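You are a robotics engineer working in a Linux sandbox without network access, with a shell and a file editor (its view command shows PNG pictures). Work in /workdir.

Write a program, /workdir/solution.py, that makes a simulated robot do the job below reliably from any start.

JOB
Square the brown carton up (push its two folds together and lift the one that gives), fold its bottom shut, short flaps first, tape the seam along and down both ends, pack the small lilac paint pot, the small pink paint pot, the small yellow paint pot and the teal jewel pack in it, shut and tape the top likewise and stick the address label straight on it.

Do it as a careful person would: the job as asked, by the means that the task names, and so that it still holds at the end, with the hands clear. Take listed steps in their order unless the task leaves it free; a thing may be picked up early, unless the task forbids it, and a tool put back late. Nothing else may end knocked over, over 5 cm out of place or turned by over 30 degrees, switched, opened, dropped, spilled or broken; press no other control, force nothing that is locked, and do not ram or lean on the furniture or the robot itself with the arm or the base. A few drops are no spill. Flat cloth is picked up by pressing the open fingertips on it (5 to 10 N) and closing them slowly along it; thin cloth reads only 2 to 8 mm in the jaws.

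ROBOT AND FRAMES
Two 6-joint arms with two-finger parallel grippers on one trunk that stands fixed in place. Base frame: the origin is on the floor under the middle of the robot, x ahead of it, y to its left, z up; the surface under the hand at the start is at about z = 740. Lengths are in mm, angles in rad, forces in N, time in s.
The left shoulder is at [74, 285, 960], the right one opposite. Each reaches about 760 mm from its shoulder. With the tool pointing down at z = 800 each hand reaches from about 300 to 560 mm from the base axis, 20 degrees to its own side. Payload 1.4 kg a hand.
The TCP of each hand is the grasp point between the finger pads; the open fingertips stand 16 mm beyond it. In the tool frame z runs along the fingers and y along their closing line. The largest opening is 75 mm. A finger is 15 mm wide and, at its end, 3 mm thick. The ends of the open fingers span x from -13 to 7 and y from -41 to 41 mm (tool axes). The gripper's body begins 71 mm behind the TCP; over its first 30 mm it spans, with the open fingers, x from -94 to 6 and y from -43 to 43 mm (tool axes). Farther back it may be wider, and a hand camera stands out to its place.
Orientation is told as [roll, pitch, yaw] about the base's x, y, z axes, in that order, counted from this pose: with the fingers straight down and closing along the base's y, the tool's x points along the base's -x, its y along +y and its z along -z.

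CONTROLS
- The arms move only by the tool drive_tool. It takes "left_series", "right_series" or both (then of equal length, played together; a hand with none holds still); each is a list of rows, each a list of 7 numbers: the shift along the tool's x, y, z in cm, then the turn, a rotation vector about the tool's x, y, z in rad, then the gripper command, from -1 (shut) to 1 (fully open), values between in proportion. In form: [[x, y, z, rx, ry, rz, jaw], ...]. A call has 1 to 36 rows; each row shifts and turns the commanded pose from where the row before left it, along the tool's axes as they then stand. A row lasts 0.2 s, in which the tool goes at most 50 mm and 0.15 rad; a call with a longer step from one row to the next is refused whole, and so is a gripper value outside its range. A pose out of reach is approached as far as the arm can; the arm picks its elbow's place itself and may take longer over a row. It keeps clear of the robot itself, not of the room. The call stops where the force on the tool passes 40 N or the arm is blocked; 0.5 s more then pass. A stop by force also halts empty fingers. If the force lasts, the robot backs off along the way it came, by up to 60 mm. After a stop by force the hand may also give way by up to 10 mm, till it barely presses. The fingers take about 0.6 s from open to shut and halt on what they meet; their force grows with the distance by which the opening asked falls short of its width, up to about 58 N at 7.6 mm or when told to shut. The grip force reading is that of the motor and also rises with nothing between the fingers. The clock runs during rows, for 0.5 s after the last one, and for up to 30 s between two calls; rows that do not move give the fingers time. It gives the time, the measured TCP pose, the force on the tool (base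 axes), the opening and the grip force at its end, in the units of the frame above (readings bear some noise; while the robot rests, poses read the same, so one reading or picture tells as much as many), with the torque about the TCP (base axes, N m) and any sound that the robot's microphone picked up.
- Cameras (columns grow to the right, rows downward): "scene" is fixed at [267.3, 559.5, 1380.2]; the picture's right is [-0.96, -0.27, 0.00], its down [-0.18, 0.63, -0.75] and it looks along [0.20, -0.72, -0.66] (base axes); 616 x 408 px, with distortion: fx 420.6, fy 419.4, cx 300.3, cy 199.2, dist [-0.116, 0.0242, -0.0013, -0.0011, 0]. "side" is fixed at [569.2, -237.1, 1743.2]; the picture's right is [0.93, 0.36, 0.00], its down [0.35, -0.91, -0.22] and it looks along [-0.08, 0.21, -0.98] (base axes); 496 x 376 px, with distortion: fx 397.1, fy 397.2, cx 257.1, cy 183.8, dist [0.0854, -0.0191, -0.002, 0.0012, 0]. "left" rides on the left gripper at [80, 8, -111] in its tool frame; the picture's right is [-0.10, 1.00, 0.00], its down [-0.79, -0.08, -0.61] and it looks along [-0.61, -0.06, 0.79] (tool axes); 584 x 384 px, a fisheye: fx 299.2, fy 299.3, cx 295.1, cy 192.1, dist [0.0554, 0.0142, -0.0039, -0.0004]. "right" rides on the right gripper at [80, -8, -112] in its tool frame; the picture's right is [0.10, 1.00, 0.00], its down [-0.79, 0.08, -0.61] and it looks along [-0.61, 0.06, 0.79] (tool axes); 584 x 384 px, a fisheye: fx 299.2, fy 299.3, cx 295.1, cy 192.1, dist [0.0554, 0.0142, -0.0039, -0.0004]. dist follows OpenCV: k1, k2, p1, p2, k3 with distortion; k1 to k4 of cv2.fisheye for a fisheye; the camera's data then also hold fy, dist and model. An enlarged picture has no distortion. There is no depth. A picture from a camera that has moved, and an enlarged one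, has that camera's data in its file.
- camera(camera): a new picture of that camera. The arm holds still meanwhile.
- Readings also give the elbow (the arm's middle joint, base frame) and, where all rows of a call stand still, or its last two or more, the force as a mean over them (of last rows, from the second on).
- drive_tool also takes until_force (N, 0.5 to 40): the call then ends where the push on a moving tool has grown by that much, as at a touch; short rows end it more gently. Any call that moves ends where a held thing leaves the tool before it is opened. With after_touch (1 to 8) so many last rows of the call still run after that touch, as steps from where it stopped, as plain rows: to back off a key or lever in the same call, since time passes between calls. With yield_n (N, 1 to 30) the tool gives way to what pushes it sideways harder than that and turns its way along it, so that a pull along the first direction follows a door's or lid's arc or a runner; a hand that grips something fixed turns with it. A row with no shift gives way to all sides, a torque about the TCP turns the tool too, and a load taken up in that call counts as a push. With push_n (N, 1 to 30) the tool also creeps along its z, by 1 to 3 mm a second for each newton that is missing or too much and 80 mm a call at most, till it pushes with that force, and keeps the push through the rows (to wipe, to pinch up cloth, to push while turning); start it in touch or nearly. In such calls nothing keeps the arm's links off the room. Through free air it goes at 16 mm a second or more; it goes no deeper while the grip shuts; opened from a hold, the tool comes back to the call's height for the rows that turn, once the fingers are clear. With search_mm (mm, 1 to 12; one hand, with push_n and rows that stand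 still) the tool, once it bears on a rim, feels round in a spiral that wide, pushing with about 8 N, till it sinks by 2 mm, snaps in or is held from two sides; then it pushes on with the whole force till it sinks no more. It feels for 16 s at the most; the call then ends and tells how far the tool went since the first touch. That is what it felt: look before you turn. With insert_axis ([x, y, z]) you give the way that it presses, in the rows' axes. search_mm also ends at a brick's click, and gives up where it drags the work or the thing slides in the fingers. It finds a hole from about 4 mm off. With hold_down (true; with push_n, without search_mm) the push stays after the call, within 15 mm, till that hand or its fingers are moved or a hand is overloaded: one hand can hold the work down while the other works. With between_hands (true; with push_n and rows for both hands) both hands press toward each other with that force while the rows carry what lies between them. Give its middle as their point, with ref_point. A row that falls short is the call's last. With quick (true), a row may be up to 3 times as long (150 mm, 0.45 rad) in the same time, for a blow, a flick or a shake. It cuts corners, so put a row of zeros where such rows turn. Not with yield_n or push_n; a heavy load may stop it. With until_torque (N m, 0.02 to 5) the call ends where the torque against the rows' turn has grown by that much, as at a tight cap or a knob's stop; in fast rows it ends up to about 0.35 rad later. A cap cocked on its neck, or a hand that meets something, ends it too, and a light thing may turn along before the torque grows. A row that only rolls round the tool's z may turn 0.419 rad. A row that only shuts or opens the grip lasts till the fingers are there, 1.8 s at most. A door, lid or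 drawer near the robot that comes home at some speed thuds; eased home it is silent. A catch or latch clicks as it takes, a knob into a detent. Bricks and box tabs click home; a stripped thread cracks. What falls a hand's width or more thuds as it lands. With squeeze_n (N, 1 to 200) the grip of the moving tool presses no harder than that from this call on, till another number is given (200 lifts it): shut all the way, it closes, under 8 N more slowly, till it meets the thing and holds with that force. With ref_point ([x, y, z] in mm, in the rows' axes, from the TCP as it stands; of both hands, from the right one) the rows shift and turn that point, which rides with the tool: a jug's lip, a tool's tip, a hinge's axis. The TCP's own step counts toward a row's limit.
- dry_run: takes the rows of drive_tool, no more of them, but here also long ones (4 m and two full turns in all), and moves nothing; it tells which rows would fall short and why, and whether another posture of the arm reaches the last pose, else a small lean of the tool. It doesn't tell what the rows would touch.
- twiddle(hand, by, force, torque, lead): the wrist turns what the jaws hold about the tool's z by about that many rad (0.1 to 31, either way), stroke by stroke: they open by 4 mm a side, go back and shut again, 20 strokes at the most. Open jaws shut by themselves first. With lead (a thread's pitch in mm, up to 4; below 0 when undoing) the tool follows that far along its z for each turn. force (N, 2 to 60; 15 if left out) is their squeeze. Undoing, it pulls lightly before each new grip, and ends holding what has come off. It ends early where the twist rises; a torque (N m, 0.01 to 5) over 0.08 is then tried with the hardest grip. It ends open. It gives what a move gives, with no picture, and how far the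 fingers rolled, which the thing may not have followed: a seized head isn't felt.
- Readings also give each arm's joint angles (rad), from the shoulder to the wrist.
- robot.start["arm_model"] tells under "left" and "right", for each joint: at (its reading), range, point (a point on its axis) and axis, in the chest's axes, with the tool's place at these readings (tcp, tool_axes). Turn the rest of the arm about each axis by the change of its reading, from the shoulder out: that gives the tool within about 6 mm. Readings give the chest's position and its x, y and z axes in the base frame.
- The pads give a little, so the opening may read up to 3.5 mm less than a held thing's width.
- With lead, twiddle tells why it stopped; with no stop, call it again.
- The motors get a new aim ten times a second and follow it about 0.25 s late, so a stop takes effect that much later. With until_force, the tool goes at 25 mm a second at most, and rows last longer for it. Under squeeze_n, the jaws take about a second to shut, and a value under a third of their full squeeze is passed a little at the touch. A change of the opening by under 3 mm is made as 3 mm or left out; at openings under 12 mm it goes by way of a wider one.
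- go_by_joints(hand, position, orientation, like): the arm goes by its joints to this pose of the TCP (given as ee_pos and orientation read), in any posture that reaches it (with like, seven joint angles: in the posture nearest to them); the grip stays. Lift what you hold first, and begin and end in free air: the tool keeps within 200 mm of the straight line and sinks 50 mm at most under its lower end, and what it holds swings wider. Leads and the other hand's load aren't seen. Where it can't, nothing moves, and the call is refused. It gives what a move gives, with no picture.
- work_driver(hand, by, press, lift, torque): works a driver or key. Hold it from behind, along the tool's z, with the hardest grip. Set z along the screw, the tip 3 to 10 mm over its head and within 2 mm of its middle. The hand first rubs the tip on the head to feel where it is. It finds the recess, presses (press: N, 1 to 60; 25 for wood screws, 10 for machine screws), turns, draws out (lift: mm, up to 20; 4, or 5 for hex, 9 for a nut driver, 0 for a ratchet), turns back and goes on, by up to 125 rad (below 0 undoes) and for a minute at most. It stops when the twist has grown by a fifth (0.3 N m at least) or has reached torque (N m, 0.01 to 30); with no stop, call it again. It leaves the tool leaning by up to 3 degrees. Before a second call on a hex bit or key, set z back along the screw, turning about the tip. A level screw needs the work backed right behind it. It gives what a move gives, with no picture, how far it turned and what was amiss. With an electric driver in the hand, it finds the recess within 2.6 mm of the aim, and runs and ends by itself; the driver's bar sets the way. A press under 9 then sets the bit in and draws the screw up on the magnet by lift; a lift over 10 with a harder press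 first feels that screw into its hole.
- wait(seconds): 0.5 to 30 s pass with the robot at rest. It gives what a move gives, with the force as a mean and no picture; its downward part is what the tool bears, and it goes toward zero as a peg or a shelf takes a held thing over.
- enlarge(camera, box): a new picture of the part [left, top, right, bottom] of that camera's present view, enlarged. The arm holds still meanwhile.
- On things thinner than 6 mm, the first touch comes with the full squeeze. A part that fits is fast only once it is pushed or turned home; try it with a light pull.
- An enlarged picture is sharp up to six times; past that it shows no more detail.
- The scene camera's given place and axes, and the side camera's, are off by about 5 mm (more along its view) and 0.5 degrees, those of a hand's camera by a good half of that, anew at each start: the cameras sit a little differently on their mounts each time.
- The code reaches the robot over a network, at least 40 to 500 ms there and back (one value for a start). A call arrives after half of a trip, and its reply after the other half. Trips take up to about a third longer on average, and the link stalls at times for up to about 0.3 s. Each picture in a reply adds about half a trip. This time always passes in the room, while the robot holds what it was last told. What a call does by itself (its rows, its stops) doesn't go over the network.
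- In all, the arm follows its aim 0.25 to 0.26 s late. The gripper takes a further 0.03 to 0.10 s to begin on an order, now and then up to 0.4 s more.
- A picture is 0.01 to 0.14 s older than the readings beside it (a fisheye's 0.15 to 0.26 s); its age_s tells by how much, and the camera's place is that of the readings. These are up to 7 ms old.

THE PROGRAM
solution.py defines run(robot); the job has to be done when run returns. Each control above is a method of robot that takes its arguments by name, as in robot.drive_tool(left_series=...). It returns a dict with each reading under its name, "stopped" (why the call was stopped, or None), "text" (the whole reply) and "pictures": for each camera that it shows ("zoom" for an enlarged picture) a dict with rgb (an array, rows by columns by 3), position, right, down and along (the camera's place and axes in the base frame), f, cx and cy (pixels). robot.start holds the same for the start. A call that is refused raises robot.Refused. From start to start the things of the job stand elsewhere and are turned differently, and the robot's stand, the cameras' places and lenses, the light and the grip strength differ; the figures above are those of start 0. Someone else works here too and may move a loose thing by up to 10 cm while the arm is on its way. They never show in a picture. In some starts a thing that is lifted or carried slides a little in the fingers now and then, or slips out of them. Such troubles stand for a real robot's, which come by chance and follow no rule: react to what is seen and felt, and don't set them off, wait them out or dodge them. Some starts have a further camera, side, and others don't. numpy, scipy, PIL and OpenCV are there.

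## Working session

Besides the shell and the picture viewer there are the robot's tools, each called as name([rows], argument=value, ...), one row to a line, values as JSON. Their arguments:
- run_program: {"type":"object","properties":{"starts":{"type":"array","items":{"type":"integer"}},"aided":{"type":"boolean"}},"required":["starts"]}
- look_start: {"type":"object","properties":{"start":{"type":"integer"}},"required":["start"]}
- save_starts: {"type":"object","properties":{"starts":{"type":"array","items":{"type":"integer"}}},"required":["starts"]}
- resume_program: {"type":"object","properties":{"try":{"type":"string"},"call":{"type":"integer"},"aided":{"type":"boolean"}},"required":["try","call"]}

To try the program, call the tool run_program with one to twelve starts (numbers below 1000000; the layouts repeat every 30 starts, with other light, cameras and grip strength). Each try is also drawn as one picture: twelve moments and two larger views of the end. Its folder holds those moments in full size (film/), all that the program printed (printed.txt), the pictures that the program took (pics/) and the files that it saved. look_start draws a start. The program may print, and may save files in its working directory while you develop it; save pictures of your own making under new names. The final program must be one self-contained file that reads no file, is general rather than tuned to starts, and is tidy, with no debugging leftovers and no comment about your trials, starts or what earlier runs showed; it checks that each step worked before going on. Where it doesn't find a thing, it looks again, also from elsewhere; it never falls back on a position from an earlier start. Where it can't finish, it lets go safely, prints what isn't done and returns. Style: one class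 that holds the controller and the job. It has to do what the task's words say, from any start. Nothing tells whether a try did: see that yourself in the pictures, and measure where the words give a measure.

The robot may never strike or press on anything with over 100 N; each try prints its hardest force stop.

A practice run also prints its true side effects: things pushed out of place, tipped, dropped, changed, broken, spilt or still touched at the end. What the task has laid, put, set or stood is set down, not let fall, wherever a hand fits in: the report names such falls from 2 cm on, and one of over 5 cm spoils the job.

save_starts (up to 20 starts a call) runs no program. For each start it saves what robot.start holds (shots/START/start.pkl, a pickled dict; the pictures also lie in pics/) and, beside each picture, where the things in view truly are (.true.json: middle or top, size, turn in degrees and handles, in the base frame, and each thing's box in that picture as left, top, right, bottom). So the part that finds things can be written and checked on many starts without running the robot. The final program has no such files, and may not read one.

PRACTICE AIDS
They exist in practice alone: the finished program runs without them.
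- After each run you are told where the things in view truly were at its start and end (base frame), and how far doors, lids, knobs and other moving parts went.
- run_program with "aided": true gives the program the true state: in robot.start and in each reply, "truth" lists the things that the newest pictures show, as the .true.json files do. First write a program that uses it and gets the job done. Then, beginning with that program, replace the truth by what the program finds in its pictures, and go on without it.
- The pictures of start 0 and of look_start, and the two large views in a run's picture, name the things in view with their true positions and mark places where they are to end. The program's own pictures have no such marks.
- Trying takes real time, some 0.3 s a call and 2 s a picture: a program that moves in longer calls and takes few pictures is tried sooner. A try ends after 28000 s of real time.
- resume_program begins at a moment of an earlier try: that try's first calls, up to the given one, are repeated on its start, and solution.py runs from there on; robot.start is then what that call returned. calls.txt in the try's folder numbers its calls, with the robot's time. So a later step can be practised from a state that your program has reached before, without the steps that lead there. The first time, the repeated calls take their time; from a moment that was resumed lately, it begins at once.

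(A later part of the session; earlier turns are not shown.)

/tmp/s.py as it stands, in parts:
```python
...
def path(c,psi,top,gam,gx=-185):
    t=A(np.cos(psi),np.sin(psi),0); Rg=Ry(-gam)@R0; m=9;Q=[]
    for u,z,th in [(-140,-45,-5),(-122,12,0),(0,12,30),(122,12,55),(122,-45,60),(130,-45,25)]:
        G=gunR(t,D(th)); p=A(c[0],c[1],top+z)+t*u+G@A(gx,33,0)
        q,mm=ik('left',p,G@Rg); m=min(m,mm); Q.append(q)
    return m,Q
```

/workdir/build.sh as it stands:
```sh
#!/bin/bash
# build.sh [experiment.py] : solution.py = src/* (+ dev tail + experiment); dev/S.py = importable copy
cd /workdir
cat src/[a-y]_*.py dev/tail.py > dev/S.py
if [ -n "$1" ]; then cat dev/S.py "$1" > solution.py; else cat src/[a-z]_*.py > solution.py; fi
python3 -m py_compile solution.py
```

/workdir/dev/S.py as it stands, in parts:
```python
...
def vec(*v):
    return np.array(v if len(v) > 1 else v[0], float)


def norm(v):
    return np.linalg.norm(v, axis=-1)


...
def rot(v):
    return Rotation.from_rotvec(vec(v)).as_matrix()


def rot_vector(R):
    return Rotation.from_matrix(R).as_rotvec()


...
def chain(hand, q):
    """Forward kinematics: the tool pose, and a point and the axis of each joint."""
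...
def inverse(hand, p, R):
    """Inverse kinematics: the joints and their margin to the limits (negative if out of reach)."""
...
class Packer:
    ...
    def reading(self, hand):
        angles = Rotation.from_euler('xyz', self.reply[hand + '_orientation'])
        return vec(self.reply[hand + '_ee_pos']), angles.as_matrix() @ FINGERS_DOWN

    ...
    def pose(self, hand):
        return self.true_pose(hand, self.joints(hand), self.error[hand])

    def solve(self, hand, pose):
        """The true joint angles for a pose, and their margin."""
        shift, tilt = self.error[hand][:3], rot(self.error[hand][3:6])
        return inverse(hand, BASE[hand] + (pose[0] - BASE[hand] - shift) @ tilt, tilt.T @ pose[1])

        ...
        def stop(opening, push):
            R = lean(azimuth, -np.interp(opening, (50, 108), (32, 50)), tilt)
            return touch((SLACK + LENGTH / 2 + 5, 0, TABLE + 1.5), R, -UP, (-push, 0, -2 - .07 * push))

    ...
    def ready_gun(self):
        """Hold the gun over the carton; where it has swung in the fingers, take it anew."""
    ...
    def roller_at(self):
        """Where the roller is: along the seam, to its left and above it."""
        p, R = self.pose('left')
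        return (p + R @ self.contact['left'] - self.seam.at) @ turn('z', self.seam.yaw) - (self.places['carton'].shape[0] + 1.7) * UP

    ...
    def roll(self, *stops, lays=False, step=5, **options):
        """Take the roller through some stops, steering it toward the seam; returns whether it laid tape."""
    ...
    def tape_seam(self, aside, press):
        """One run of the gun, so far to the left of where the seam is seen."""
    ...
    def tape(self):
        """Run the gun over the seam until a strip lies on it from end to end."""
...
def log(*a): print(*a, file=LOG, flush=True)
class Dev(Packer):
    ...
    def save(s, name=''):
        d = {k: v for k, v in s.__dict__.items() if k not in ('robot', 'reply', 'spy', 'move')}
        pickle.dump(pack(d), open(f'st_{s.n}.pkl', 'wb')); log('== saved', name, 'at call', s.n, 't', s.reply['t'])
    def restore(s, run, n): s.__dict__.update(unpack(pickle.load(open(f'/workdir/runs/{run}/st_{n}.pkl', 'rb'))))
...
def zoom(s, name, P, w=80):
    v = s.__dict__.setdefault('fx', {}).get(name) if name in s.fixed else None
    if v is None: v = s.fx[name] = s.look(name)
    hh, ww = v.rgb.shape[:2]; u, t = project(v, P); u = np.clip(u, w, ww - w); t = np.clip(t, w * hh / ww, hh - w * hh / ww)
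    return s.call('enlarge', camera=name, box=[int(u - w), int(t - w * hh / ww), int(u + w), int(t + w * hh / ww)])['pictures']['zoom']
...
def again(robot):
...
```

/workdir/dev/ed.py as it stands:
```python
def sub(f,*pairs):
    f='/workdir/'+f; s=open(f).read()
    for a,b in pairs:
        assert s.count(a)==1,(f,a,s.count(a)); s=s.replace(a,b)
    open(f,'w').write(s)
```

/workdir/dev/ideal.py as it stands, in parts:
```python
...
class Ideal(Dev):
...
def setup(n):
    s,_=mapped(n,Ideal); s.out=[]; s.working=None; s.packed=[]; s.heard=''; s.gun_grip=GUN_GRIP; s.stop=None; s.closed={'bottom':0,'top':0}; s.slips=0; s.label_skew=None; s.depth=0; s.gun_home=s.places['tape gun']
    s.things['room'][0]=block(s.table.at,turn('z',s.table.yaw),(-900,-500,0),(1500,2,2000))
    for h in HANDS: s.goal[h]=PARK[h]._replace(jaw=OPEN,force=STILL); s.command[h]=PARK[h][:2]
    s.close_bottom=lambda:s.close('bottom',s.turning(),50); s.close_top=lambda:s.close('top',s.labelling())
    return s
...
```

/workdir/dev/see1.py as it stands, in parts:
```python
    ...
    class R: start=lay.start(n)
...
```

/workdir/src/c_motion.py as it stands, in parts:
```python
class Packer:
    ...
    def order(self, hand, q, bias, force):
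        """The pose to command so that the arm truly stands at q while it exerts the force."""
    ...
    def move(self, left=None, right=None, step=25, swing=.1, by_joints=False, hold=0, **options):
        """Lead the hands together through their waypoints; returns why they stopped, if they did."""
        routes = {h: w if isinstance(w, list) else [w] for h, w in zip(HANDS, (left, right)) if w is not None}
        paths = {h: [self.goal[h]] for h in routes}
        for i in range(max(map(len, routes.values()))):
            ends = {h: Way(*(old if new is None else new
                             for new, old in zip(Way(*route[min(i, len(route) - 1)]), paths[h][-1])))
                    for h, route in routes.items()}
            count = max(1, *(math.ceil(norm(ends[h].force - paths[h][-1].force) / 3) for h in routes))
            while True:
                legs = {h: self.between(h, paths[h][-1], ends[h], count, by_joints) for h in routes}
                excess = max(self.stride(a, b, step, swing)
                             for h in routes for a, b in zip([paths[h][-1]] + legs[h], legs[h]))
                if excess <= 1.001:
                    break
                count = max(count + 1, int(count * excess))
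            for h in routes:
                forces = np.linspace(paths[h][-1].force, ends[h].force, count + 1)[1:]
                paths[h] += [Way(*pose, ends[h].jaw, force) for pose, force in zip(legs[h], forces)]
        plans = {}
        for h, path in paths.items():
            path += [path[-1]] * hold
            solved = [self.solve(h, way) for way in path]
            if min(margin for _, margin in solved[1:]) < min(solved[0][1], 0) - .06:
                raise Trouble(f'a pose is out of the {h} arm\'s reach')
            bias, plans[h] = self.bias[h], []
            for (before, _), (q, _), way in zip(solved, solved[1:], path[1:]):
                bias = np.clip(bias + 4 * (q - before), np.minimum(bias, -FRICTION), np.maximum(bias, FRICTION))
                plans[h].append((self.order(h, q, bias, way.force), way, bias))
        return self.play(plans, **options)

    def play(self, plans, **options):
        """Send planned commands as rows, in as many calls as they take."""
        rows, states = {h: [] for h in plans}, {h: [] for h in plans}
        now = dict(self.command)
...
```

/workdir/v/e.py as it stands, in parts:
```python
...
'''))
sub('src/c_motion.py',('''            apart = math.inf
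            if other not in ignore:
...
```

```bash
cd /workdir; cat > x/t5.py <<'E'
def run(robot):
    s = again(robot); s.verbose = False
    def call(control, **k):
        if control == 'drive_tool' and getattr(s, 'stop', None) is not None and tuple(s.stop[:2]) == (-126, -26) and 'right_series' not in k and not getattr(s, 'once', 0):
            s.once = 1
            for c in s.fixed: zoom(s, c, s.pose('left')[0], 130)
            log('cmd lead', s.command['left'][0] - s.reading('left')[0], 'rows', np.round(k['left_series'], 2).tolist())
            for row in k['left_series']:
                r = Dev.call(s, control, left_series=[row])
                log('  row', s.reading('left')[0], 'F', r['left_ft_force'], 'T', r['left_torque'], 'q', r['left_joint angles'], 'R', s.reading('right')[0], r['right_ft_force'])
            for c in s.fixed: zoom(s, c, s.pose('left')[0], 130)
            return r
        return Dev.call(s, control, **k)
    s.call = call
    s.ready_gun()
    try: s.tape_seam(0, 6.5)
    except Trouble as e: print(e)
E
./build.sh x/t5.py
```

```text
(no output)
```

resume_program(try="103_start67", call=221, aided=true)

```text
start 67: the program ran to its end; ended at 578 s after 86 calls; force stops 0; side effects: class gun is still touched; picture: runs/105_start67/film.png
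truly, at the start (base frame, mm): brown carton middle [493.0, 55.0, 742.0], turned -90.0 degrees; small lilac paint pot middle [398.0, -348.0, 759.0], turned 105.0 degrees; brown carton inside top [448.0, 55.0, 818.0], turned -90.0 degrees; small pink paint pot middle [651.0, -298.0, 759.0], turned -106.0 degrees; small yellow paint pot middle [520.0, -483.0, 759.0], turned -19.0 degrees; teal jewel pack middle [346.0, -465.0, 753.0], turned 157.0 degrees; address label middle [510.0, -283.0, 815.0], turned -84.0 degrees; brown carton front bottom flap middle [404.0, 55.0, 742.0], turned to 0.0 degrees (shut 90.0, open 0.0); brown carton left bottom flap middle [408.0, 90.0, 748.0], turned to 0.0 degrees (shut 90.0, open 0.0); brown carton back bottom flap middle [404.0, -95.0, 751.0], turned to 0.0 degrees (shut 90.0, open 0.0); brown carton left wall middle [493.0, 90.0, 748.0], turned to 2.0 degrees (shut 90.0, open 0.0); label feeder middle [536.0, -281.0, 777.0], turned -84.0 degrees; brown carton back wall middle [493.0, -95.0, 751.0], turned to 178.0 degrees (shut 90.0, open 0.0); brown carton left top flap middle [578.0, 90.0, 748.0], turned to 0.0 degrees (shut 90.0, open 0.0); brown carton front top flap middle [582.0, 55.0, 742.0], turned to 0.0 degrees (shut 90.0, open 0.0); brown carton back top flap middle [582.0, -95.0, 751.0], turned to 0.0 degrees (shut 90.0, open 0.0)
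truly, at the end (base frame, mm): brown carton middle [382.0, 70.0, 866.0], turned -159.0 degrees; small lilac paint pot middle [398.0, -348.0, 759.0], turned 105.0 degrees; brown carton inside top [410.0, -2.0, 911.0], turned -159.0 degrees; small pink paint pot middle [651.0, -298.0, 759.0], turned -106.0 degrees; small yellow paint pot middle [520.0, -483.0, 759.0], turned -19.0 degrees; teal jewel pack middle [346.0, -465.0, 753.0], turned 157.0 degrees; address label middle [510.0, -283.0, 815.0], turned -84.0 degrees; red tape gun middle [255.0, -70.0, 1082.0], turned 179.0 degrees; brown carton front bottom flap middle [393.0, 41.0, 940.0], turned to 53.3 degrees (shut 90.0, open 0.0); brown carton back bottom flap middle [422.0, -47.0, 941.0], turned to 51.2 degrees (shut 90.0, open 0.0); brown carton left bottom flap middle [475.0, 25.0, 910.0], turned to 95.2 degrees (shut 90.0, open 0.0); brown carton right bottom flap middle [339.0, -31.0, 911.0], turned to 93.2 degrees (shut 90.0, open 0.0); brown carton right wall middle [303.0, -43.0, 866.0], turned to 87.9 degrees (shut 90.0, open 0.0); brown carton back wall middle [432.0, -75.0, 866.0], turned to 92.1 degrees (shut 90.0, open 0.0); brown carton left wall middle [511.0, 38.0, 866.0], turned to 87.9 degrees (shut 90.0, open 0.0); brown carton front top flap middle [382.0, 69.0, 778.0], turned to 0.9 degrees (shut 90.0, open 0.0)
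truly, parts that move: brown carton front bottom flap turns from 90 (shut) to 0 (open) degrees: 0 at the start, -1.5 to 90.5 on the way, 53.3 at the end; brown carton left bottom flap turns from 90 (shut) to 0 (open) degrees: 0 at the start, 0 to 166.9 on the way, 95.2 at the end; brown carton back bottom flap turns from 90 (shut) to 0 (open) degrees: 0 at the start, -1.6 to 90.4 on the way, 51.2 at the end; brown carton left wall turns from 90 (shut) to 0 (open) degrees: 2 at the start, 2 to 135 on the way, 87.9 at the end; brown carton back wall turns from 90 (shut) to 0 (open) degrees: 178 at the start, 45 to 178 on the way, 92.1 at the end; brown carton left top flap turns from 90 (shut) to 0 (open) degrees: 0 at the start, 0 to 2.4 on the way, 1.3 at the end; brown carton front top flap turns from 90 (shut) to 0 (open) degrees: 0 at the start, -0.1 to 2.8 on the way, 0.9 at the end; brown carton back top flap turns from 90 (shut) to 0 (open) degrees: 0 at the start, -0.2 to 0.9 on the way, 0.1 at the end
the roller does not get round the edge
```

```bash
cd /workdir; grep -v "station\| T: \|leg\|>>" runs/105_start67/log.txt | cut -c1-260 | tail -28; ls runs/105_start67/pics | grep zoom
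```

```text
#274     roll [-143.  -50.   18.] at [-146.    8.  -55.] lean 18  
#277     roll [-126.   -50.     9.     6.5] at [-124.   -4.  -51.] lean 8  
cmd lead [27.2 23.1 58.1] rows [[-1.34, 0.44, 0.61, 0.01, -0.02, -0.02, -1.0], [-0.41, 0.24, 0.13, -0.0, -0.0, -0.01, -1.0], [-0.41, 0.24, 0.13, -0.0, -0.0, -0.01, -1.0], [-0.4, 0.23, 0.13, -0.0, -0.0, -0.01, -1.0], [-0.4, 0.23, 0.13, -0.0, -0.0, -0.01, -1.0],
  row [ 279.1  -70.1 1092.6] F [-6.0, -3.9, -9.5] T [-0.48, 0.92, -0.07] q [0.941, -0.187, 0.0, 2.525, -0.953, 1.353, 0.126] R [443.5  45.9 923.3] [-0.9, 0.1, 20.9]
  row [ 282.8  -68.7 1094.9] F [-7.9, -3.4, -9.4] T [-0.52, 0.92, 0.04] q [0.929, -0.194, 0.0, 2.512, -0.925, 1.349, 0.141] R [443.5  45.9 923.3] [-0.2, 0.6, 20.2]
  row [ 285.1  -67.4 1097.7] F [-7.1, -4.3, -9.4] T [-0.52, 0.89, 0.07] q [0.918, -0.199, 0.0, 2.501, -0.902, 1.339, 0.152] R [443.5  45.9 923.3] [-0.5, 0.6, 21.3]
#285 note: 'stopped in row 1 (left hand): the arm was blocked; the commanded pose is now the measured one' stopped in row 1 (left hand): the arm was blocked; the commanded pose is now the measured one
  row [ 285.3  -67.6 1086.9] F [-1.3, -0.3, -1.0] T [-0.15, -0.08, 0.05] q [0.913, -0.199, 0.0, 2.492, -0.845, 1.333, 0.169] R [446.6  47.9 932.7] [0.9, 0.1, 3.1]
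  row [ 285.7  -66.3 1076.8] F [-2.3, -0.1, -3.1] T [-0.14, -0.17, 0.06] q [0.909, -0.197, 0.0, 2.494, -0.808, 1.328, 0.164] R [446.2  48.  933.6] [1.0, -0.2, 2.8]
  row [ 287.6  -63.9 1073.3] F [-3.1, 1.3, -4.7] T [-0.13, -0.2, 0.05] q [0.895, -0.197, 0.0, 2.494, -0.792, 1.309, 0.169] R [446.2  48.  933.7] [0.2, 0.4, 2.9]
#289     roll [-126.   -26.    13.     6.5] at [-129.   27.  -67.] lean 13 rip TRUE y 17.2 z -78 roll -9.7 seamerr 3.6 yaw -0.0
#291 note: None heard: snap
#291     roll [-126.   -20.    16.     6.5] at [-133.   29.  -80.] lean 16 snap 
#292     roll [-126.   -15.    18.     6.5] at [-135.   26.  -77.] lean 18  
#293     roll [-126.   -10.    20.     6.5] at [-137.   24.  -72.] lean 20  
#294     roll [-126.    -5.    20.     6.5] at [-136.   20.  -65.] lean 20  
#295     roll [-126.     0.    20.     6.5] at [-135.   21.  -63.] lean 21  
#296     roll [-126.     5.    20.     6.5] at [-135.   20.  -60.] lean 21  
#297     roll [-126.    10.    20.     6.5] at [-134.   18.  -56.] lean 21  
#298     roll [-107.    16.    14.     0.5] at [-165.   28.  -45.] lean 23  
#299     roll [-107.    16.    14.     0.5   -0.8] at [-164.   26.  -43.] lean 23  
#300     roll [-107.    16.    14.     0.5   -1.6] at [-163.   25.  -41.] lean 22  
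#301     roll [-107.    16.    14.     0.5   -2.4] at [-161.   20.  -37.] lean 22  
#302     roll [-107.    16.    14.     0.5   -3.2] at [-160.   14.  -29.] lean 22  
#303     roll [-107.    16.    14.     0.5   -4. ] at [-158.    7.  -22.] lean 21  
#304     roll [-107.    16.    14.     0.5   -4.8] at [-157.    2.  -17.] lean 21  
#305     roll [-107.    16.    14.     0.5   -5.6] at [-156.   -4.  -11.] lean 21  
!! tape pass failed: the roller does not get round the edge
313_zoom.json
313_zoom.png
315_zoom.json
315_zoom.png
322_zoom.json
322_zoom.png
323_zoom.json
323_zoom.png
```

```bash
cd /workdir; grep -n "^GAIN\|^FRICTION\|^FLEX\|^PLAY" src/a_math.py; cd v; cat > lead.py <<'E'
import sys; sys.path.insert(0,'../dev')
from ideal import *
s=setup(7); s.restore('103_start67',221); s.out=[]; s.depth=0
old=Ideal.play; best={}
def play(s,plans,**k):
    st=[f.name for f in traceback.extract_stack() if f.filename.endswith('S.py') and f.name not in('move','g','_follow','follow','swing_to','attempt','_roll')]
    for h,pl in plans.items():
        rows=[]
        for c,w,b in pl:
            q=s.solve(h,w)[0]; dq=inverse(h,*c)[0]-q+s.error[h][6:12]; p,R=chain(h,q-s.error[h][6:12])[:2]
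            rows.append((norm(c[0]-p),np.degrees(norm(rot_vector(R.T@c[1]))),dq))
        m=max(rows,key=lambda r:r[0])
        if m[0]>45: print(h,st[-1],getattr(s,'stop',None) if st[-1]=='roll' else '','lead %.0f rot %.0f'%m[:2],np.round(m[2],2).tolist())
    return old(s,plans,**k)
Ideal.play=play
s.tape()
E
python3 lead.py | head -50
```

```text
86:GAIN = vec(80, 80, 80, 10, 10, 10)                      # servo stiffness, N m / rad
87:FRICTION = vec(.007, .016, .018, .015, .012, .009)      # rad by which a joint trails its aim
88:FLEX = np.radians([.03, .03, .03, .3, .3, .3])          # rad / N m that the readings miss
89:PLAY = deg(.22)                                         # backlash, taken up by the load
left travel  lead 75 rot 13 [0.01, -0.04, -0.05, -0.14, 0.01, 0.01]
left travel  lead 55 rot 10 [0.01, -0.01, -0.05, -0.11, 0.01, 0.0]
right tape_seam  lead 132 rot 28 [-0.01, 0.12, 0.09, 0.26, 0.04, 0.01]
left roll (-126, -50, 9, 6.5) lead 76 rot 20 [-0.03, -0.05, -0.02, -0.15, 0.12, -0.17]
left roll (-126, -26, 13, 6.5) lead 92 rot 21 [-0.04, -0.04, -0.06, -0.15, 0.09, -0.15]
left roll (-126, -20, 16.0, 6.5) lead 86 rot 20 [-0.04, -0.03, -0.06, -0.16, 0.09, -0.15]
left roll (-107, 16, 14, 0.5) lead 77 rot 18 [-0.03, -0.01, -0.06, -0.17, 0.07, -0.1]
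left roll (-50, 12, 12, 0.5, 12) lead 54 rot 10 [-0.01, 0.05, 0.02, 0.12, -0.01, -0.02]
right tape_seam  lead 110 rot 23 [-0.01, 0.1, 0.08, 0.22, 0.03, 0.01]
left roll (-8, 12, 22, 0.5, 12) lead 52 rot 10 [-0.01, 0.05, 0.02, 0.12, -0.01, -0.02]
right tape_seam  lead 116 rot 27 [0.01, 0.1, 0.09, 0.27, 0.06, 0.01]
left roll (125, -13, 58, -6.5) lead 52 rot 12 [0.04, -0.05, 0.01, 0.04, -0.09, 0.16]
left roll (125, -35, 58, -6.5) lead 45 rot 13 [0.04, -0.03, 0.01, 0.04, -0.09, 0.16]
left roll (132, -49, 25, np.float64(-6.5)) lead 49 rot 12 [0.04, -0.05, 0.01, 0.04, -0.09, 0.15]
left lift_gun  lead 57 rot 6 [-0.01, -0.05, -0.05, -0.04, -0.0, 0.04]
right tape_seam  lead 96 rot 22 [0.01, 0.09, 0.07, 0.22, 0.05, 0.01]
```

```bash
cd /workdir; python3 dev/mont.py a 2 1.0 runs/105_start67/pics/313_zoom.png runs/105_start67/pics/315_zoom.png runs/105_start67/pics/322_zoom.png runs/105_start67/pics/323_zoom.png; python3 -c "
from PIL import Image; print(Image.open('/workdir/v/a.png').size)"; cat dev/mont.py | head -5
```

```text
(1232, 822)
import sys,glob
from PIL import Image, ImageDraw
# usage: mont.py out cols scale files...
out,cols,sc=sys.argv[1],int(sys.argv[2]),float(sys.argv[3]); fs=sys.argv[4:]
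ims=[Image.open(f).convert('RGB') for f in fs]
```

View /workdir/v/a.png

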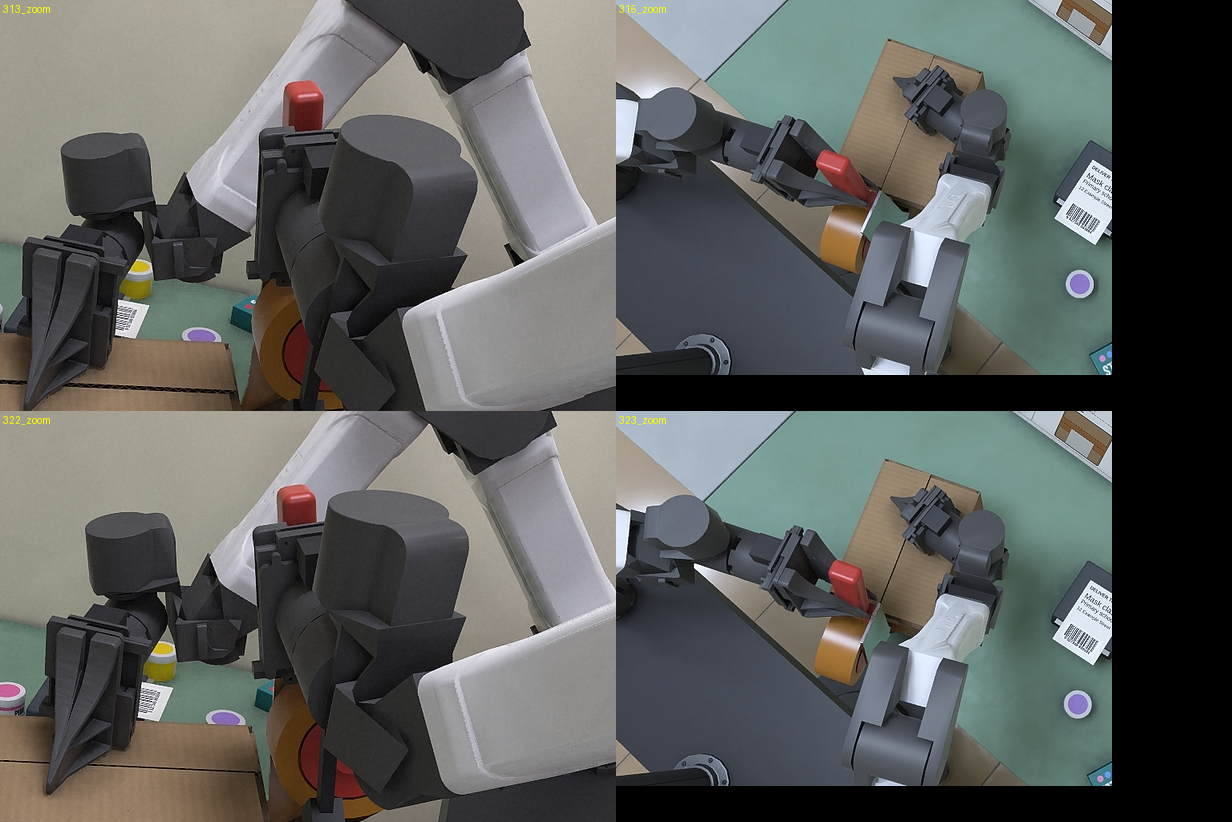

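```bash
cd /workdir; cat > x/t5.py <<'E'
class Done(BaseException): pass
def run(robot):
    s = again(robot); s.verbose = False
    def call(control, **k):
        if control == 'drive_tool' and getattr(s, 'stop', None) is not None and tuple(s.stop[:2]) == (-126, -26) and 'right_series' not in k and not getattr(s, 'once', 0):
            s.once = 1; del s.call; s.save('wall'); rows = k['left_series']
            log('dry', robot.dry_run(left_series=rows)['text'][:400])
            cmd = list(s.command['left']); Z = [0] * 6 + [-1]
            def send(name, rs):
                r = s.call('drive_tool', left_series=[list(map(float, x)) for x in rs])
                for x in rs: cmd[0] = cmd[0] + cmd[1] @ vec(x[:3]) * 10; cmd[1] = cmd[1] @ rot(vec(x[3:6]))
                p, R = s.reading('left'); dq = inverse('left', *cmd)[0] - inverse('left', p, R)[0]
                log(name, 'at', p, 'lead', cmd[0] - p, '%.1f' % norm(cmd[0] - p), 'rot %.1f' % np.degrees(norm(rot_vector(R.T @ cmd[1]))), np.round(dq, 3).tolist(), 'F', r['left_ft_force'], r['stopped'])
                if r['stopped']: raise Done
            send('zero', [Z] * 8)
            send('r1', rows[:1]); send('zero', [Z] * 8)
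            for x in rows[1:] + rows[-1:] * 3: send('r', [x]); send('zero', [Z] * 8)
            raise Done
        return Dev.call(s, control, **k)
    s.call = call
    s.ready_gun()
    s.lift_gun = lambda: None
    try: s.tape_seam(0, 6.5)
    except Done: pass
E
./build.sh x/t5.py
```

```text
(no output)
```

resume_program(try="103_start67", call=221, aided=true)

```text
start 67: the program crashed; ended at 547 s after 58 calls; force stops 0; side effects: class gun is still touched; picture: runs/106_start67/film.png
truly, at the start (base frame, mm): brown carton middle [493.0, 55.0, 742.0], turned -90.0 degrees; small lilac paint pot middle [398.0, -348.0, 759.0], turned 105.0 degrees; brown carton inside top [448.0, 55.0, 818.0], turned -90.0 degrees; small pink paint pot middle [651.0, -298.0, 759.0], turned -106.0 degrees; small yellow paint pot middle [520.0, -483.0, 759.0], turned -19.0 degrees; teal jewel pack middle [346.0, -465.0, 753.0], turned 157.0 degrees; address label middle [510.0, -283.0, 815.0], turned -84.0 degrees; brown carton front bottom flap middle [404.0, 55.0, 742.0], turned to 0.0 degrees (shut 90.0, open 0.0); brown carton left bottom flap middle [408.0, 90.0, 748.0], turned to 0.0 degrees (shut 90.0, open 0.0); brown carton back bottom flap middle [404.0, -95.0, 751.0], turned to 0.0 degrees (shut 90.0, open 0.0); brown carton left wall middle [493.0, 90.0, 748.0], turned to 2.0 degrees (shut 90.0, open 0.0); label feeder middle [536.0, -281.0, 777.0], turned -84.0 degrees; brown carton back wall middle [493.0, -95.0, 751.0], turned to 178.0 degrees (shut 90.0, open 0.0); brown carton left top flap middle [578.0, 90.0, 748.0], turned to 0.0 degrees (shut 90.0, open 0.0); brown carton front top flap middle [582.0, 55.0, 742.0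], turned to 0.0 degrees (shut 90.0, open 0.0); brown carton back top flap middle [582.0, -95.0, 751.0], turned to 0.0 degrees (shut 90.0, open 0.0)
truly, at the end (base frame, mm): brown carton middle [437.0, 79.0, 866.0], turned -156.0 degrees; small lilac paint pot middle [398.0, -348.0, 759.0], turned 105.0 degrees; brown carton inside top [468.0, 9.0, 911.0], turned -156.0 degrees; small pink paint pot middle [651.0, -298.0, 759.0], turned -106.0 degrees; small yellow paint pot middle [520.0, -483.0, 759.0], turned -19.0 degrees; teal jewel pack middle [346.0, -465.0, 753.0], turned 157.0 degrees; address label middle [510.0, -283.0, 815.0], turned -84.0 degrees; red tape gun middle [297.0, -52.0, 1005.0], turned -42.0 degrees; brown carton front bottom flap middle [449.0, 51.0, 940.0], turned to 53.3 degrees (shut 90.0, open 0.0); brown carton back bottom flap middle [481.0, -36.0, 941.0], turned to 51.2 degrees (shut 90.0, open 0.0); brown carton left bottom flap middle [532.0, 39.0, 910.0], turned to 95.2 degrees (shut 90.0, open 0.0); brown carton right bottom flap middle [398.0, -23.0, 911.0], turned to 93.1 degrees (shut 90.0, open 0.0); brown carton back wall middle [493.0, -64.0, 866.0], turned to 92.6 degrees (shut 90.0, open 0.0); brown carton left wall middle [567.0, 53.0, 866.0], turned to 87.4 degrees (shut 90.0, open 0.0); brown carton right wall middle [363.0, -38.0, 866.0], turned to 87.4 degrees (shut 90.0, open 0.0); brown carton front top flap middle [437.0, 80.0, 778.0], turned to -1.2 degrees (shut 90.0, open 0.0)
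truly, parts that move: brown carton front bottom flap turns from 90 (shut) to 0 (open) degrees: 0 at the start, 0 to 90.5 on the way, 53.3 at the end; brown carton left bottom flap turns from 90 (shut) to 0 (open) degrees: 0 at the start, 0 to 95.3 on the way, 95.2 at the end; brown carton back bottom flap turns from 90 (shut) to 0 (open) degrees: 0 at the start, 0 to 88.3 on the way, 51.2 at the end; brown carton left wall turns from 90 (shut) to 0 (open) degrees: 2 at the start, 2 to 87.8 on the way, 87.4 at the end; brown carton back wall turns from 90 (shut) to 0 (open) degrees: 178 at the start, 92.2 to 178 on the way, 92.6 at the end; brown carton left top flap turns from 90 (shut) to 0 (open) degrees: 0 at the start, 0 to 1.3 on the way, 1.3 at the end; brown carton front top flap turns from 90 (shut) to 0 (open) degrees: 0 at the start, -1.2 to 2 on the way, -1.2 at the end; brown carton back top flap turns from 90 (shut) to 0 (open) degrees: 0 at the start, 0 to 0.1 on the way, 0.1 at the end
Traceback (most recent call last):
  File "solution.py", line 2801, in run
    try: s.tape_seam(0, 6.5)
         ~~~~~~~~~~~^^^^^^^^
  File "solution.py", line 2755, in _seam
    try: f(s, *a)
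         ~^^^^^^^
  File "solution.py", line 2655, in g
    try: r = f(s, *a, **k)
             ~^^^^^^^^^^^^
  File "solution.py", line 2261, in tape_seam
    self.tape_near_end(press)
    ~~~~~~~~~~~~~~~~~~^^^^^^^
  File "solution.py", line 2191, in tape_near_end
    if not self.roll((-126, -26, 13, press)) and not taken:
           ~~~~~~~~~^^^^^^^^^^^^^^^^^^^^^^^^
  File "solution.py", line 2742, in _roll
    try: return Packer.roll(s, *stops, **k)
                ~~~~~~~~~~~^^^^^^^^^^^^^^^^
  File "solution.py", line 2167, in roll
    if self.move(left=carried(self.seam, ways), step=step, **options):
       ~~~~~~~~~^^^^^^^^^^^^^^^^^^^^^^^^^^^^^^^^^^^^^^^^^^^^^^^^^^^^^
  File "solution.py", line 2573, in move
    st = super().move(left, right, **k)
  File "solution.py", line 783, in move
    return self.play(plans, **options)
           ~~~~~~~~~^^^^^^^^^^^^^^^^^^
  File "solution.py", line 799, in play
    reply = self.call('drive_tool', **{h + '_series': rows[h][first:first + 36] for h in plans}, **options)
  File "solution.py", line 2784, in call
    s.once = 1; del s.call; s.save('wall'); rows = k['left_series']
                            ~~~~~~^^^^^^^^
  File "solution.py", line 2583, in save
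    pickle.dump(pack(d), open(f'st_{s.n}.pkl', 'wb')); log('== saved', name, 'at call', s.n, 't', s.reply['t'])
    ~~~~~~~~~~~^^^^^^^^^^^^^^^^^^^^^^^^^^^^^^^^^^^^^^
AttributeError: Can't get local object 'run.<locals>.<lambda>'
```

```bash
cd /workdir; sed -n '/saved wall/,$p' runs/106_start67/log.txt | cut -c1-260; cat runs/106_start67/printed.txt | tail -5
```

```text
                            ~~~~~~^^^^^^^^
  File "solution.py", line 2583, in save
    pickle.dump(pack(d), open(f'st_{s.n}.pkl', 'wb')); log('== saved', name, 'at call', s.n, 't', s.reply['t'])
    ~~~~~~~~~~~^^^^^^^^^^^^^^^^^^^^^^^^^^^^^^^^^^^^^^
AttributeError: Can't get local object 'run.<locals>.<lambda>'
```

```bash
cd /workdir; sed -i 's/    s.lift_gun = lambda: None/    Dev.lift_gun = lambda s: None/' x/t5.py; ./build.sh x/t5.py
```

```text
(no output)
```

resume_program(try="103_start67", call=221, aided=true)

```text
start 67: the program ran to its end; ended at 589 s after 92 calls; force stops 0; side effects: class gun is still touched; class gun does not stay where it was left; picture: runs/107_start67/film.png
truly, at the start (base frame, mm): brown carton middle [493.0, 55.0, 742.0], turned -90.0 degrees; small lilac paint pot middle [398.0, -348.0, 759.0], turned 105.0 degrees; brown carton inside top [448.0, 55.0, 818.0], turned -90.0 degrees; small pink paint pot middle [651.0, -298.0, 759.0], turned -106.0 degrees; small yellow paint pot middle [520.0, -483.0, 759.0], turned -19.0 degrees; teal jewel pack middle [346.0, -465.0, 753.0], turned 157.0 degrees; address label middle [510.0, -283.0, 815.0], turned -84.0 degrees; brown carton front bottom flap middle [404.0, 55.0, 742.0], turned to 0.0 degrees (shut 90.0, open 0.0); brown carton left bottom flap middle [408.0, 90.0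, 748.0], turned to 0.0 degrees (shut 90.0, open 0.0); brown carton back bottom flap middle [404.0, -95.0, 751.0], turned to 0.0 degrees (shut 90.0, open 0.0); brown carton left wall middle [493.0, 90.0, 748.0], turned to 2.0 degrees (shut 90.0, open 0.0); label feeder middle [536.0, -281.0, 777.0], turned -84.0 degrees; brown carton back wall middle [493.0, -95.0, 751.0], turned to 178.0 degrees (shut 90.0, open 0.0); brown carton left top flap middle [578.0, 90.0, 748.0], turned to 0.0 degrees (shut 90.0, open 0.0); brown carton front top flap middle [582.0, 55.0, 742.0], turned to 0.0 degrees (shut 90.0, open 0.0); brown carton back top flap middle [582.0, -95.0, 751.0], turned to 0.0 degrees (shut 90.0, open 0.0)
truly, at the end (base frame, mm): brown carton middle [383.0, 70.0, 866.0], turned -159.0 degrees; small lilac paint pot middle [398.0, -348.0, 759.0], turned 105.0 degrees; brown carton inside top [411.0, -2.0, 911.0], turned -159.0 degrees; small pink paint pot middle [651.0, -298.0, 759.0], turned -106.0 degrees; small yellow paint pot middle [520.0, -483.0, 759.0], turned -19.0 degrees; teal jewel pack middle [346.0, -465.0, 753.0], turned 157.0 degrees; address label middle [510.0, -283.0, 815.0], turned -84.0 degrees; red tape gun middle [266.0, -52.0, 1003.0], turned -166.0 degrees; brown carton right bottom flap middle [340.0, -31.0, 911.0], turned to 93.2 degrees (shut 90.0, open 0.0); brown carton back bottom flap middle [423.0, -48.0, 941.0], turned to 51.3 degrees (shut 90.0, open 0.0); brown carton front bottom flap middle [394.0, 41.0, 940.0], turned to 53.3 degrees (shut 90.0, open 0.0); brown carton right wall middle [304.0, -43.0, 866.0], turned to 88.0 degrees (shut 90.0, open 0.0); brown carton back wall middle [434.0, -76.0, 866.0], turned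 to 92.0 degrees (shut 90.0, open 0.0); brown carton left bottom flap middle [477.0, 25.0, 910.0], turned to 95.2 degrees (shut 90.0, open 0.0); brown carton right top flap middle [304.0, -43.0, 782.0], turned to -0.0 degrees (shut 90.0, open 0.0); brown carton left wall middle [513.0, 37.0, 866.0], turned to 88.0 degrees (shut 90.0, open 0.0)
truly, parts that move: brown carton front bottom flap turns from 90 (shut) to 0 (open) degrees: 0 at the start, 0 to 90.5 on the way, 53.3 at the end; brown carton left bottom flap turns from 90 (shut) to 0 (open) degrees: 0 at the start, 0 to 95.3 on the way, 95.2 at the end; brown carton back bottom flap turns from 90 (shut) to 0 (open) degrees: 0 at the start, 0 to 88.5 on the way, 51.3 at the end; brown carton left wall turns from 90 (shut) to 0 (open) degrees: 2 at the start, 2 to 88.1 on the way, 88 at the end; brown carton back wall turns from 90 (shut) to 0 (open) degrees: 178 at the start, 91.9 to 178 on the way, 92 at the end; brown carton left top flap turns from 90 (shut) to 0 (open) degrees: 0 at the start, 0 to 1.3 on the way, 1.3 at the end; brown carton front top flap turns from 90 (shut) to 0 (open) degrees: 0 at the start, 0 to 2 on the way, 1.2 at the end; brown carton back top flap turns from 90 (shut) to 0 (open) degrees: 0 at the start, 0 to 0.1 on the way, 0.1 at the end
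```

```bash
cd /workdir; sed -n '/saved wall/,$p' runs/107_start67/log.txt | cut -c1-260; cat runs/107_start67/printed.txt | tail -5
```

```text
== saved wall at call 304 t 573.2
dry every row is in reach
zero at [ 279.2  -60.4 1103.6] lead [28.2 25.2 53.9] 65.8 rot 17.3 [-0.027, -0.043, -0.01, -0.129, 0.123, -0.151] F [-1.3, -5.4, -4.8] None
r1 at [ 280.8  -59.6 1103.9] lead [30.1 25.6 74.7] 84.5 rot 17.8 [-0.047, -0.049, -0.057, -0.115, 0.091, -0.122] F [-6.8, -3.2, -9.8] None
zero at [ 282.   -59.3 1104.4] lead [28.9 25.3 74.2] 83.6 rot 18.0 [-0.043, -0.049, -0.053, -0.12, 0.094, -0.127] F [-5.9, -3.6, -8.6] None
r at [ 284.1  -58.9 1106.2] lead [28.6 26.4 76.6] 85.9 rot 18.1 [-0.049, -0.052, -0.053, -0.126, 0.082, -0.121] F [-6.0, -3.1, -9.9] None
zero at [ 284.5  -58.7 1106.7] lead [28.2 26.2 76.1] 85.3 rot 18.2 [-0.047, -0.051, -0.051, -0.129, 0.084, -0.123] F [-6.5, -4.3, -8.5] None
#310 note: 'stopped in row 1 (left hand): the arm was blocked; the commanded pose is now the measured one' stopped in row 1 (left hand): the arm was blocked; the commanded pose is now the measured one
r at [ 285.2  -57.5 1099.1] lead [29.3 26.5 87.9] 96.4 rot 20.7 [-0.048, -0.054, -0.057, -0.163, 0.087, -0.133] F [-1.1, -0.8, -2.6] stopped in row 1 (left hand): the arm was blocked; the commanded pose is now the measured one
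#310     roll [-126.   -26.    13.     6.5] at [-128.    9.  -53.] lean 11  TRUE y 5.9 z -67 roll -1.2 seamerr 3.7 yaw -0.1
```

```bash
cd /workdir; cat > x/t6.py <<'E'
def run(robot):
    s = again(robot); s.verbose = False
    def lead(n): log(n, 'lead %.1f' % norm(s.command['left'][0] - s.reading('left')[0]), s.roller_at())
    try:
        s.roll((-126, -26, 13, 6.5), hold=1); lead('a')
        s.roll((-126, -24, 13, 7.5), hold=1); lead('b')
        s.roll((-126, -22, 13, 8.5), hold=1); lead('c')
        s.roll((-126, -20, 13, 8.5)); lead('d')
    except Trouble as e: log(e)
E
./build.sh x/t6.py
```

```text
(no output)
```

resume_program(try="107_start67", call=304, aided=true)

```text
start 67: the program ran to its end; ended at 577 s after 3 calls; force stops 0; side effects: class carton back is still touched; class gun is still touched; class carton back bottom is still touched; class carton front bottom is still touched; class gun does not stay where it was left; picture: runs/108_start67/film.png
truly, at the start (base frame, mm): brown carton middle [493.0, 55.0, 742.0], turned -90.0 degrees; small lilac paint pot middle [398.0, -348.0, 759.0], turned 105.0 degrees; brown carton inside top [448.0, 55.0, 818.0], turned -90.0 degrees; small pink paint pot middle [651.0, -298.0, 759.0], turned -106.0 degrees; small yellow paint pot middle [520.0, -483.0, 759.0], turned -19.0 degrees; teal jewel pack middle [346.0, -465.0, 753.0], turned 157.0 degrees; address label middle [510.0, -283.0, 815.0], turned -84.0 degrees; brown carton front bottom flap middle [404.0, 55.0, 742.0], turned to 0.0 degrees (shut 90.0, open 0.0); brown carton left bottom flap middle [408.0, 90.0, 748.0], turned to 0.0 degrees (shut 90.0, open 0.0); brown carton back bottom flap middle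 [404.0, -95.0, 751.0], turned to 0.0 degrees (shut 90.0, open 0.0); brown carton left wall middle [493.0, 90.0, 748.0], turned to 2.0 degrees (shut 90.0, open 0.0); label feeder middle [536.0, -281.0, 777.0], turned -84.0 degrees; brown carton back wall middle [493.0, -95.0, 751.0], turned to 178.0 degrees (shut 90.0, open 0.0); brown carton left top flap middle [578.0, 90.0, 748.0], turned to 0.0 degrees (shut 90.0, open 0.0); brown carton front top flap middle [582.0, 55.0, 742.0], turned to 0.0 degrees (shut 90.0, open 0.0); brown carton back top flap middle [582.0, -95.0, 751.0], turned to 0.0 degrees (shut 90.0, open 0.0)
truly, at the end (base frame, mm): brown carton middle [383.0, 70.0, 866.0], turned -160.0 degrees; small lilac paint pot middle [398.0, -348.0, 759.0], turned 105.0 degrees; brown carton inside top [410.0, -2.0, 911.0], turned -160.0 degrees; small pink paint pot middle [651.0, -298.0, 759.0], turned -106.0 degrees; small yellow paint pot middle [520.0, -483.0, 759.0], turned -19.0 degrees; teal jewel pack middle [346.0, -465.0, 753.0], turned 157.0 degrees; address label middle [510.0, -283.0, 815.0], turned -84.0 degrees; brown carton left bottom flap middle [477.0, 24.0, 910.0], turned to 95.2 degrees (shut 90.0, open 0.0); brown carton front bottom flap middle [397.0, 35.0, 920.0], turned to 86.2 degrees (shut 90.0, open 0.0); brown carton back bottom flap middle [419.0, -40.0, 920.0], turned to 86.1 degrees (shut 90.0, open 0.0); red tape gun middle [270.0, -43.0, 1024.0], turned 176.0 degrees; brown carton left wall middle [513.0, 37.0, 866.0], turned to 88.1 degrees (shut 90.0, open 0.0); brown carton right bottom flap middle [339.0, -29.0, 911.0], turned to 93.2 degrees (shut 90.0, open 0.0); brown carton back wall middle [433.0, -75.0,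 866.0], turned to 91.9 degrees (shut 90.0, open 0.0); brown carton left top flap middle [512.0, 36.0, 782.0], turned to 1.3 degrees (shut 90.0, open 0.0); brown carton front top flap middle [383.0, 70.0, 778.0], turned to 1.1 degrees (shut 90.0, open 0.0)
truly, parts that move: brown carton front bottom flap turns from 90 (shut) to 0 (open) degrees: 0 at the start, 0 to 90.5 on the way, 86.2 at the end; brown carton left bottom flap turns from 90 (shut) to 0 (open) degrees: 0 at the start, 0 to 95.3 on the way, 95.2 at the end; brown carton back bottom flap turns from 90 (shut) to 0 (open) degrees: 0 at the start, 0 to 88.4 on the way, 86.1 at the end; brown carton left wall turns from 90 (shut) to 0 (open) degrees: 2 at the start, 2 to 88.1 on the way, 88.1 at the end; brown carton back wall turns from 90 (shut) to 0 (open) degrees: 178 at the start, 91.9 to 178 on the way, 91.9 at the end; brown carton left top flap turns from 90 (shut) to 0 (open) degrees: 0 at the start, 0 to 1.3 on the way, 1.3 at the end; brown carton front top flap turns from 90 (shut) to 0 (open) degrees: 0 at the start, 0 to 2 on the way, 1.1 at the end; brown carton back top flap turns from 90 (shut) to 0 (open) degrees: 0 at the start, 0 to 0.1 on the way, 0.1 at the end
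```

```bash
cd /workdir; cat runs/108_start67/log.txt | cut -c1-200; cat runs/108_start67/printed.txt | tail -5
```

```text
resumed /workdir/runs/107_start67/log.txt 304
#305 note: 'stopped in row 7 (left hand): the arm was blocked; the commanded pose is now the measured one' heard: rip stopped in row 7 (left hand): the arm was blocked; the commanded pose is now the m
#306     roll [-126.   -26.    13.     6.5] at [-124.   17.  -47.] lean 13 rip TRUE y 21.8 z -52 roll -8.3 seamerr 3.2 yaw 0.9
the tape gun is held up
```

```bash
cd /workdir; python3 - <<'E'
import sys; sys.path.insert(0,'dev')
from ed import sub
sub('src/c_motion.py',
('''        """Lead the hands together through their waypoints; returns why they stopped, if they did."""''',
'''        """Lead the hands together through their waypoints; returns why they stopped, if they did.

        An arm that ends far behind its command counts as blocked, so such a move ends by dropping the lead for friction.
        """'''),
("""        plans = {}
        for h, path in paths.items():
            path += [path[-1]] * hold""","""        plans, slack = {}, {}
        for h, path in paths.items():
            path += [path[-1]] * hold"""),
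("""                plans[h].append((self.order(h, q, bias, way.force), way, bias))
        return self.play(plans, **options)
""","""                plans[h].append((self.order(h, q, bias, way.force), way, bias))
            slack[h] = self.order(h, q, -.3 * bias, way.force), way, -.3 * bias
        if max(norm(plan[-1][0][0] - plan[-1][1].p) for plan in plans.values()) > 65:
            plans = {h: plan + [plan[-1], slack[h]] for h, plan in plans.items()}
        return self.play(plans, **options)
"""))
E
cat > x/t6.py <<'E'
def run(robot):
    s = again(robot); s.verbose = False
    def lead(n): log(n, 'lead %.1f' % norm(s.command['left'][0] - s.reading('left')[0]), '%.1f' % norm(s.command['left'][0] - s.goal['left'].p), s.roller_at())
    try:
        s.roll((-126, -26, 13, 6.5)); lead('a')
        s.roll((-126, -20, 16, 6.5)); lead('b')
        s.roll((-126, -15, 18, 7)); lead('c')
        s.roll((-126, -14, 18, 8.5)); lead('d')
        s.roll((-126, -13, 18, 8.5, -1)); lead('e')
        s.roll((-126, -13, 18, 8.5, -2)); lead('f')
    except Trouble as e: log(e)
E
./build.sh x/t6.py
```

```text
(no output)
```

resume_program(try="107_start67", call=304, aided=true)

```text
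start 67: the program ran to its end; ended at 584 s after 7 calls; force stops 0; side effects: class carton back is still touched; class gun is still touched; class carton back bottom is still touched; class carton front bottom is still touched; class gun does not stay where it was left; picture: runs/109_start67/film.png
truly, at the start (base frame, mm): brown carton middle [493.0, 55.0, 742.0], turned -90.0 degrees; small lilac paint pot middle [398.0, -348.0, 759.0], turned 105.0 degrees; brown carton inside top [448.0, 55.0, 818.0], turned -90.0 degrees; small pink paint pot middle [651.0, -298.0, 759.0], turned -106.0 degrees; small yellow paint pot middle [520.0, -483.0, 759.0], turned -19.0 degrees; teal jewel pack middle [346.0, -465.0, 753.0], turned 157.0 degrees; address label middle [510.0, -283.0, 815.0], turned -84.0 degrees; brown carton front bottom flap middle [404.0, 55.0, 742.0], turned to 0.0 degrees (shut 90.0, open 0.0); brown carton left bottom flap middle [408.0, 90.0, 748.0], turned to 0.0 degrees (shut 90.0, open 0.0); brown carton back bottom flap middle [404.0, -95.0, 751.0], turned to 0.0 degrees (shut 90.0, open 0.0); brown carton left wall middle [493.0, 90.0, 748.0], turned to 2.0 degrees (shut 90.0, open 0.0); label feeder middle [536.0, -281.0, 777.0], turned -84.0 degrees; brown carton back wall middle [493.0, -95.0, 751.0], turned to 178.0 degrees (shut 90.0, open 0.0); brown carton left top flap middle [578.0, 90.0, 748.0], turned to 0.0 degrees (shut 90.0, open 0.0); brown carton front top flap middle [582.0, 55.0, 742.0], turned to 0.0 degrees (shut 90.0, open 0.0); brown carton back top flap middle [582.0, -95.0, 751.0], turned to 0.0 degrees (shut 90.0, open 0.0)
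truly, at the end (base frame, mm): brown carton middle [384.0, 70.0, 866.0], turned -159.0 degrees; small lilac paint pot middle [398.0, -348.0, 759.0], turned 105.0 degrees; brown carton inside top [411.0, -2.0, 911.0], turned -159.0 degrees; small pink paint pot middle [651.0, -298.0, 759.0], turned -106.0 degrees; small yellow paint pot middle [520.0, -483.0, 759.0], turned -19.0 degrees; teal jewel pack middle [346.0, -465.0, 753.0], turned 157.0 degrees; address label middle [510.0, -283.0, 815.0], turned -84.0 degrees; brown carton left bottom flap middle [477.0, 24.0, 910.0], turned to 95.2 degrees (shut 90.0, open 0.0); brown carton front bottom flap middle [397.0, 35.0, 920.0], turned to 86.4 degrees (shut 90.0, open 0.0); brown carton back bottom flap middle [420.0, -40.0, 920.0], turned to 86.3 degrees (shut 90.0, open 0.0); red tape gun middle [283.0, -41.0, 1038.0], turned -178.0 degrees; brown carton left wall middle [513.0, 37.0, 866.0], turned to 88.1 degrees (shut 90.0, open 0.0); brown carton right bottom flap middle [340.0, -30.0, 911.0], turned to 93.2 degrees (shut 90.0, open 0.0); brown carton back wall middle [433.0, -75.0, 866.0], turned to 91.9 degrees (shut 90.0, open 0.0); brown carton left top flap middle [513.0, 36.0, 782.0], turned to 1.3 degrees (shut 90.0, open 0.0); brown carton front top flap middle [384.0, 70.0, 778.0], turned to 0.9 degrees (shut 90.0, open 0.0)
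truly, parts that move: brown carton front bottom flap turns from 90 (shut) to 0 (open) degrees: 0 at the start, 0 to 90.5 on the way, 86.4 at the end; brown carton left bottom flap turns from 90 (shut) to 0 (open) degrees: 0 at the start, 0 to 95.2 on the way, 95.2 at the end; brown carton back bottom flap turns from 90 (shut) to 0 (open) degrees: 0 at the start, 0 to 88.4 on the way, 86.3 at the end; brown carton left wall turns from 90 (shut) to 0 (open) degrees: 2 at the start, 2 to 88.1 on the way, 88.1 at the end; brown carton back wall turns from 90 (shut) to 0 (open) degrees: 178 at the start, 91.9 to 178 on the way, 91.9 at the end; brown carton left top flap turns from 90 (shut) to 0 (open) degrees: 0 at the start, 0 to 1.3 on the way, 1.3 at the end; brown carton front top flap turns from 90 (shut) to 0 (open) degrees: 0 at the start, 0 to 0.9 on the way, 0.9 at the end; brown carton back top flap turns from 90 (shut) to 0 (open) degrees: 0 at the start, 0 to 0 on the way, 0 at the end
```

```bash
cd /workdir; cat runs/109_start67/log.txt | cut -c1-200; cat runs/109_start67/printed.txt | tail -5
```

```text
resumed /workdir/runs/107_start67/log.txt 304
#305     roll [-126.   -26.    13.     6.5] at [-123.    3.  -33.] lean 12 rip TRUE y 10.5 z -33 roll -3.3 seamerr 4.7 yaw 0.9
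a lead 74.7 87.7 [-122.7    3.1  -33.4]
#307     roll [-126.   -20.    16.     6.5] at [-123.    2.  -26.] lean 15  
b lead 76.7 91.6 [-122.7    1.8  -25.5]
#308     roll [-126.  -15.   18.    7.] at [-123.    2.  -23.] lean 17 rip 
c lead 81.9 94.2 [-122.8    1.6  -23. ]
#309     roll [-126.   -14.    18.     8.5] at [-122.    1.  -22.] lean 17  
d lead 88.7 101.2 [-121.9    1.2  -21.7]
#310 note: 'stopped in row 3 (left hand): the arm was blocked; the commanded pose is now the measured one' stopped in row 3 (left hand): the arm was blocked; the commanded pose is now the measured one
#311     roll [-126.   -13.    18.     8.5   -1. ] at [-123.   13.  -34.] lean 18  
the tape gun is held up
```

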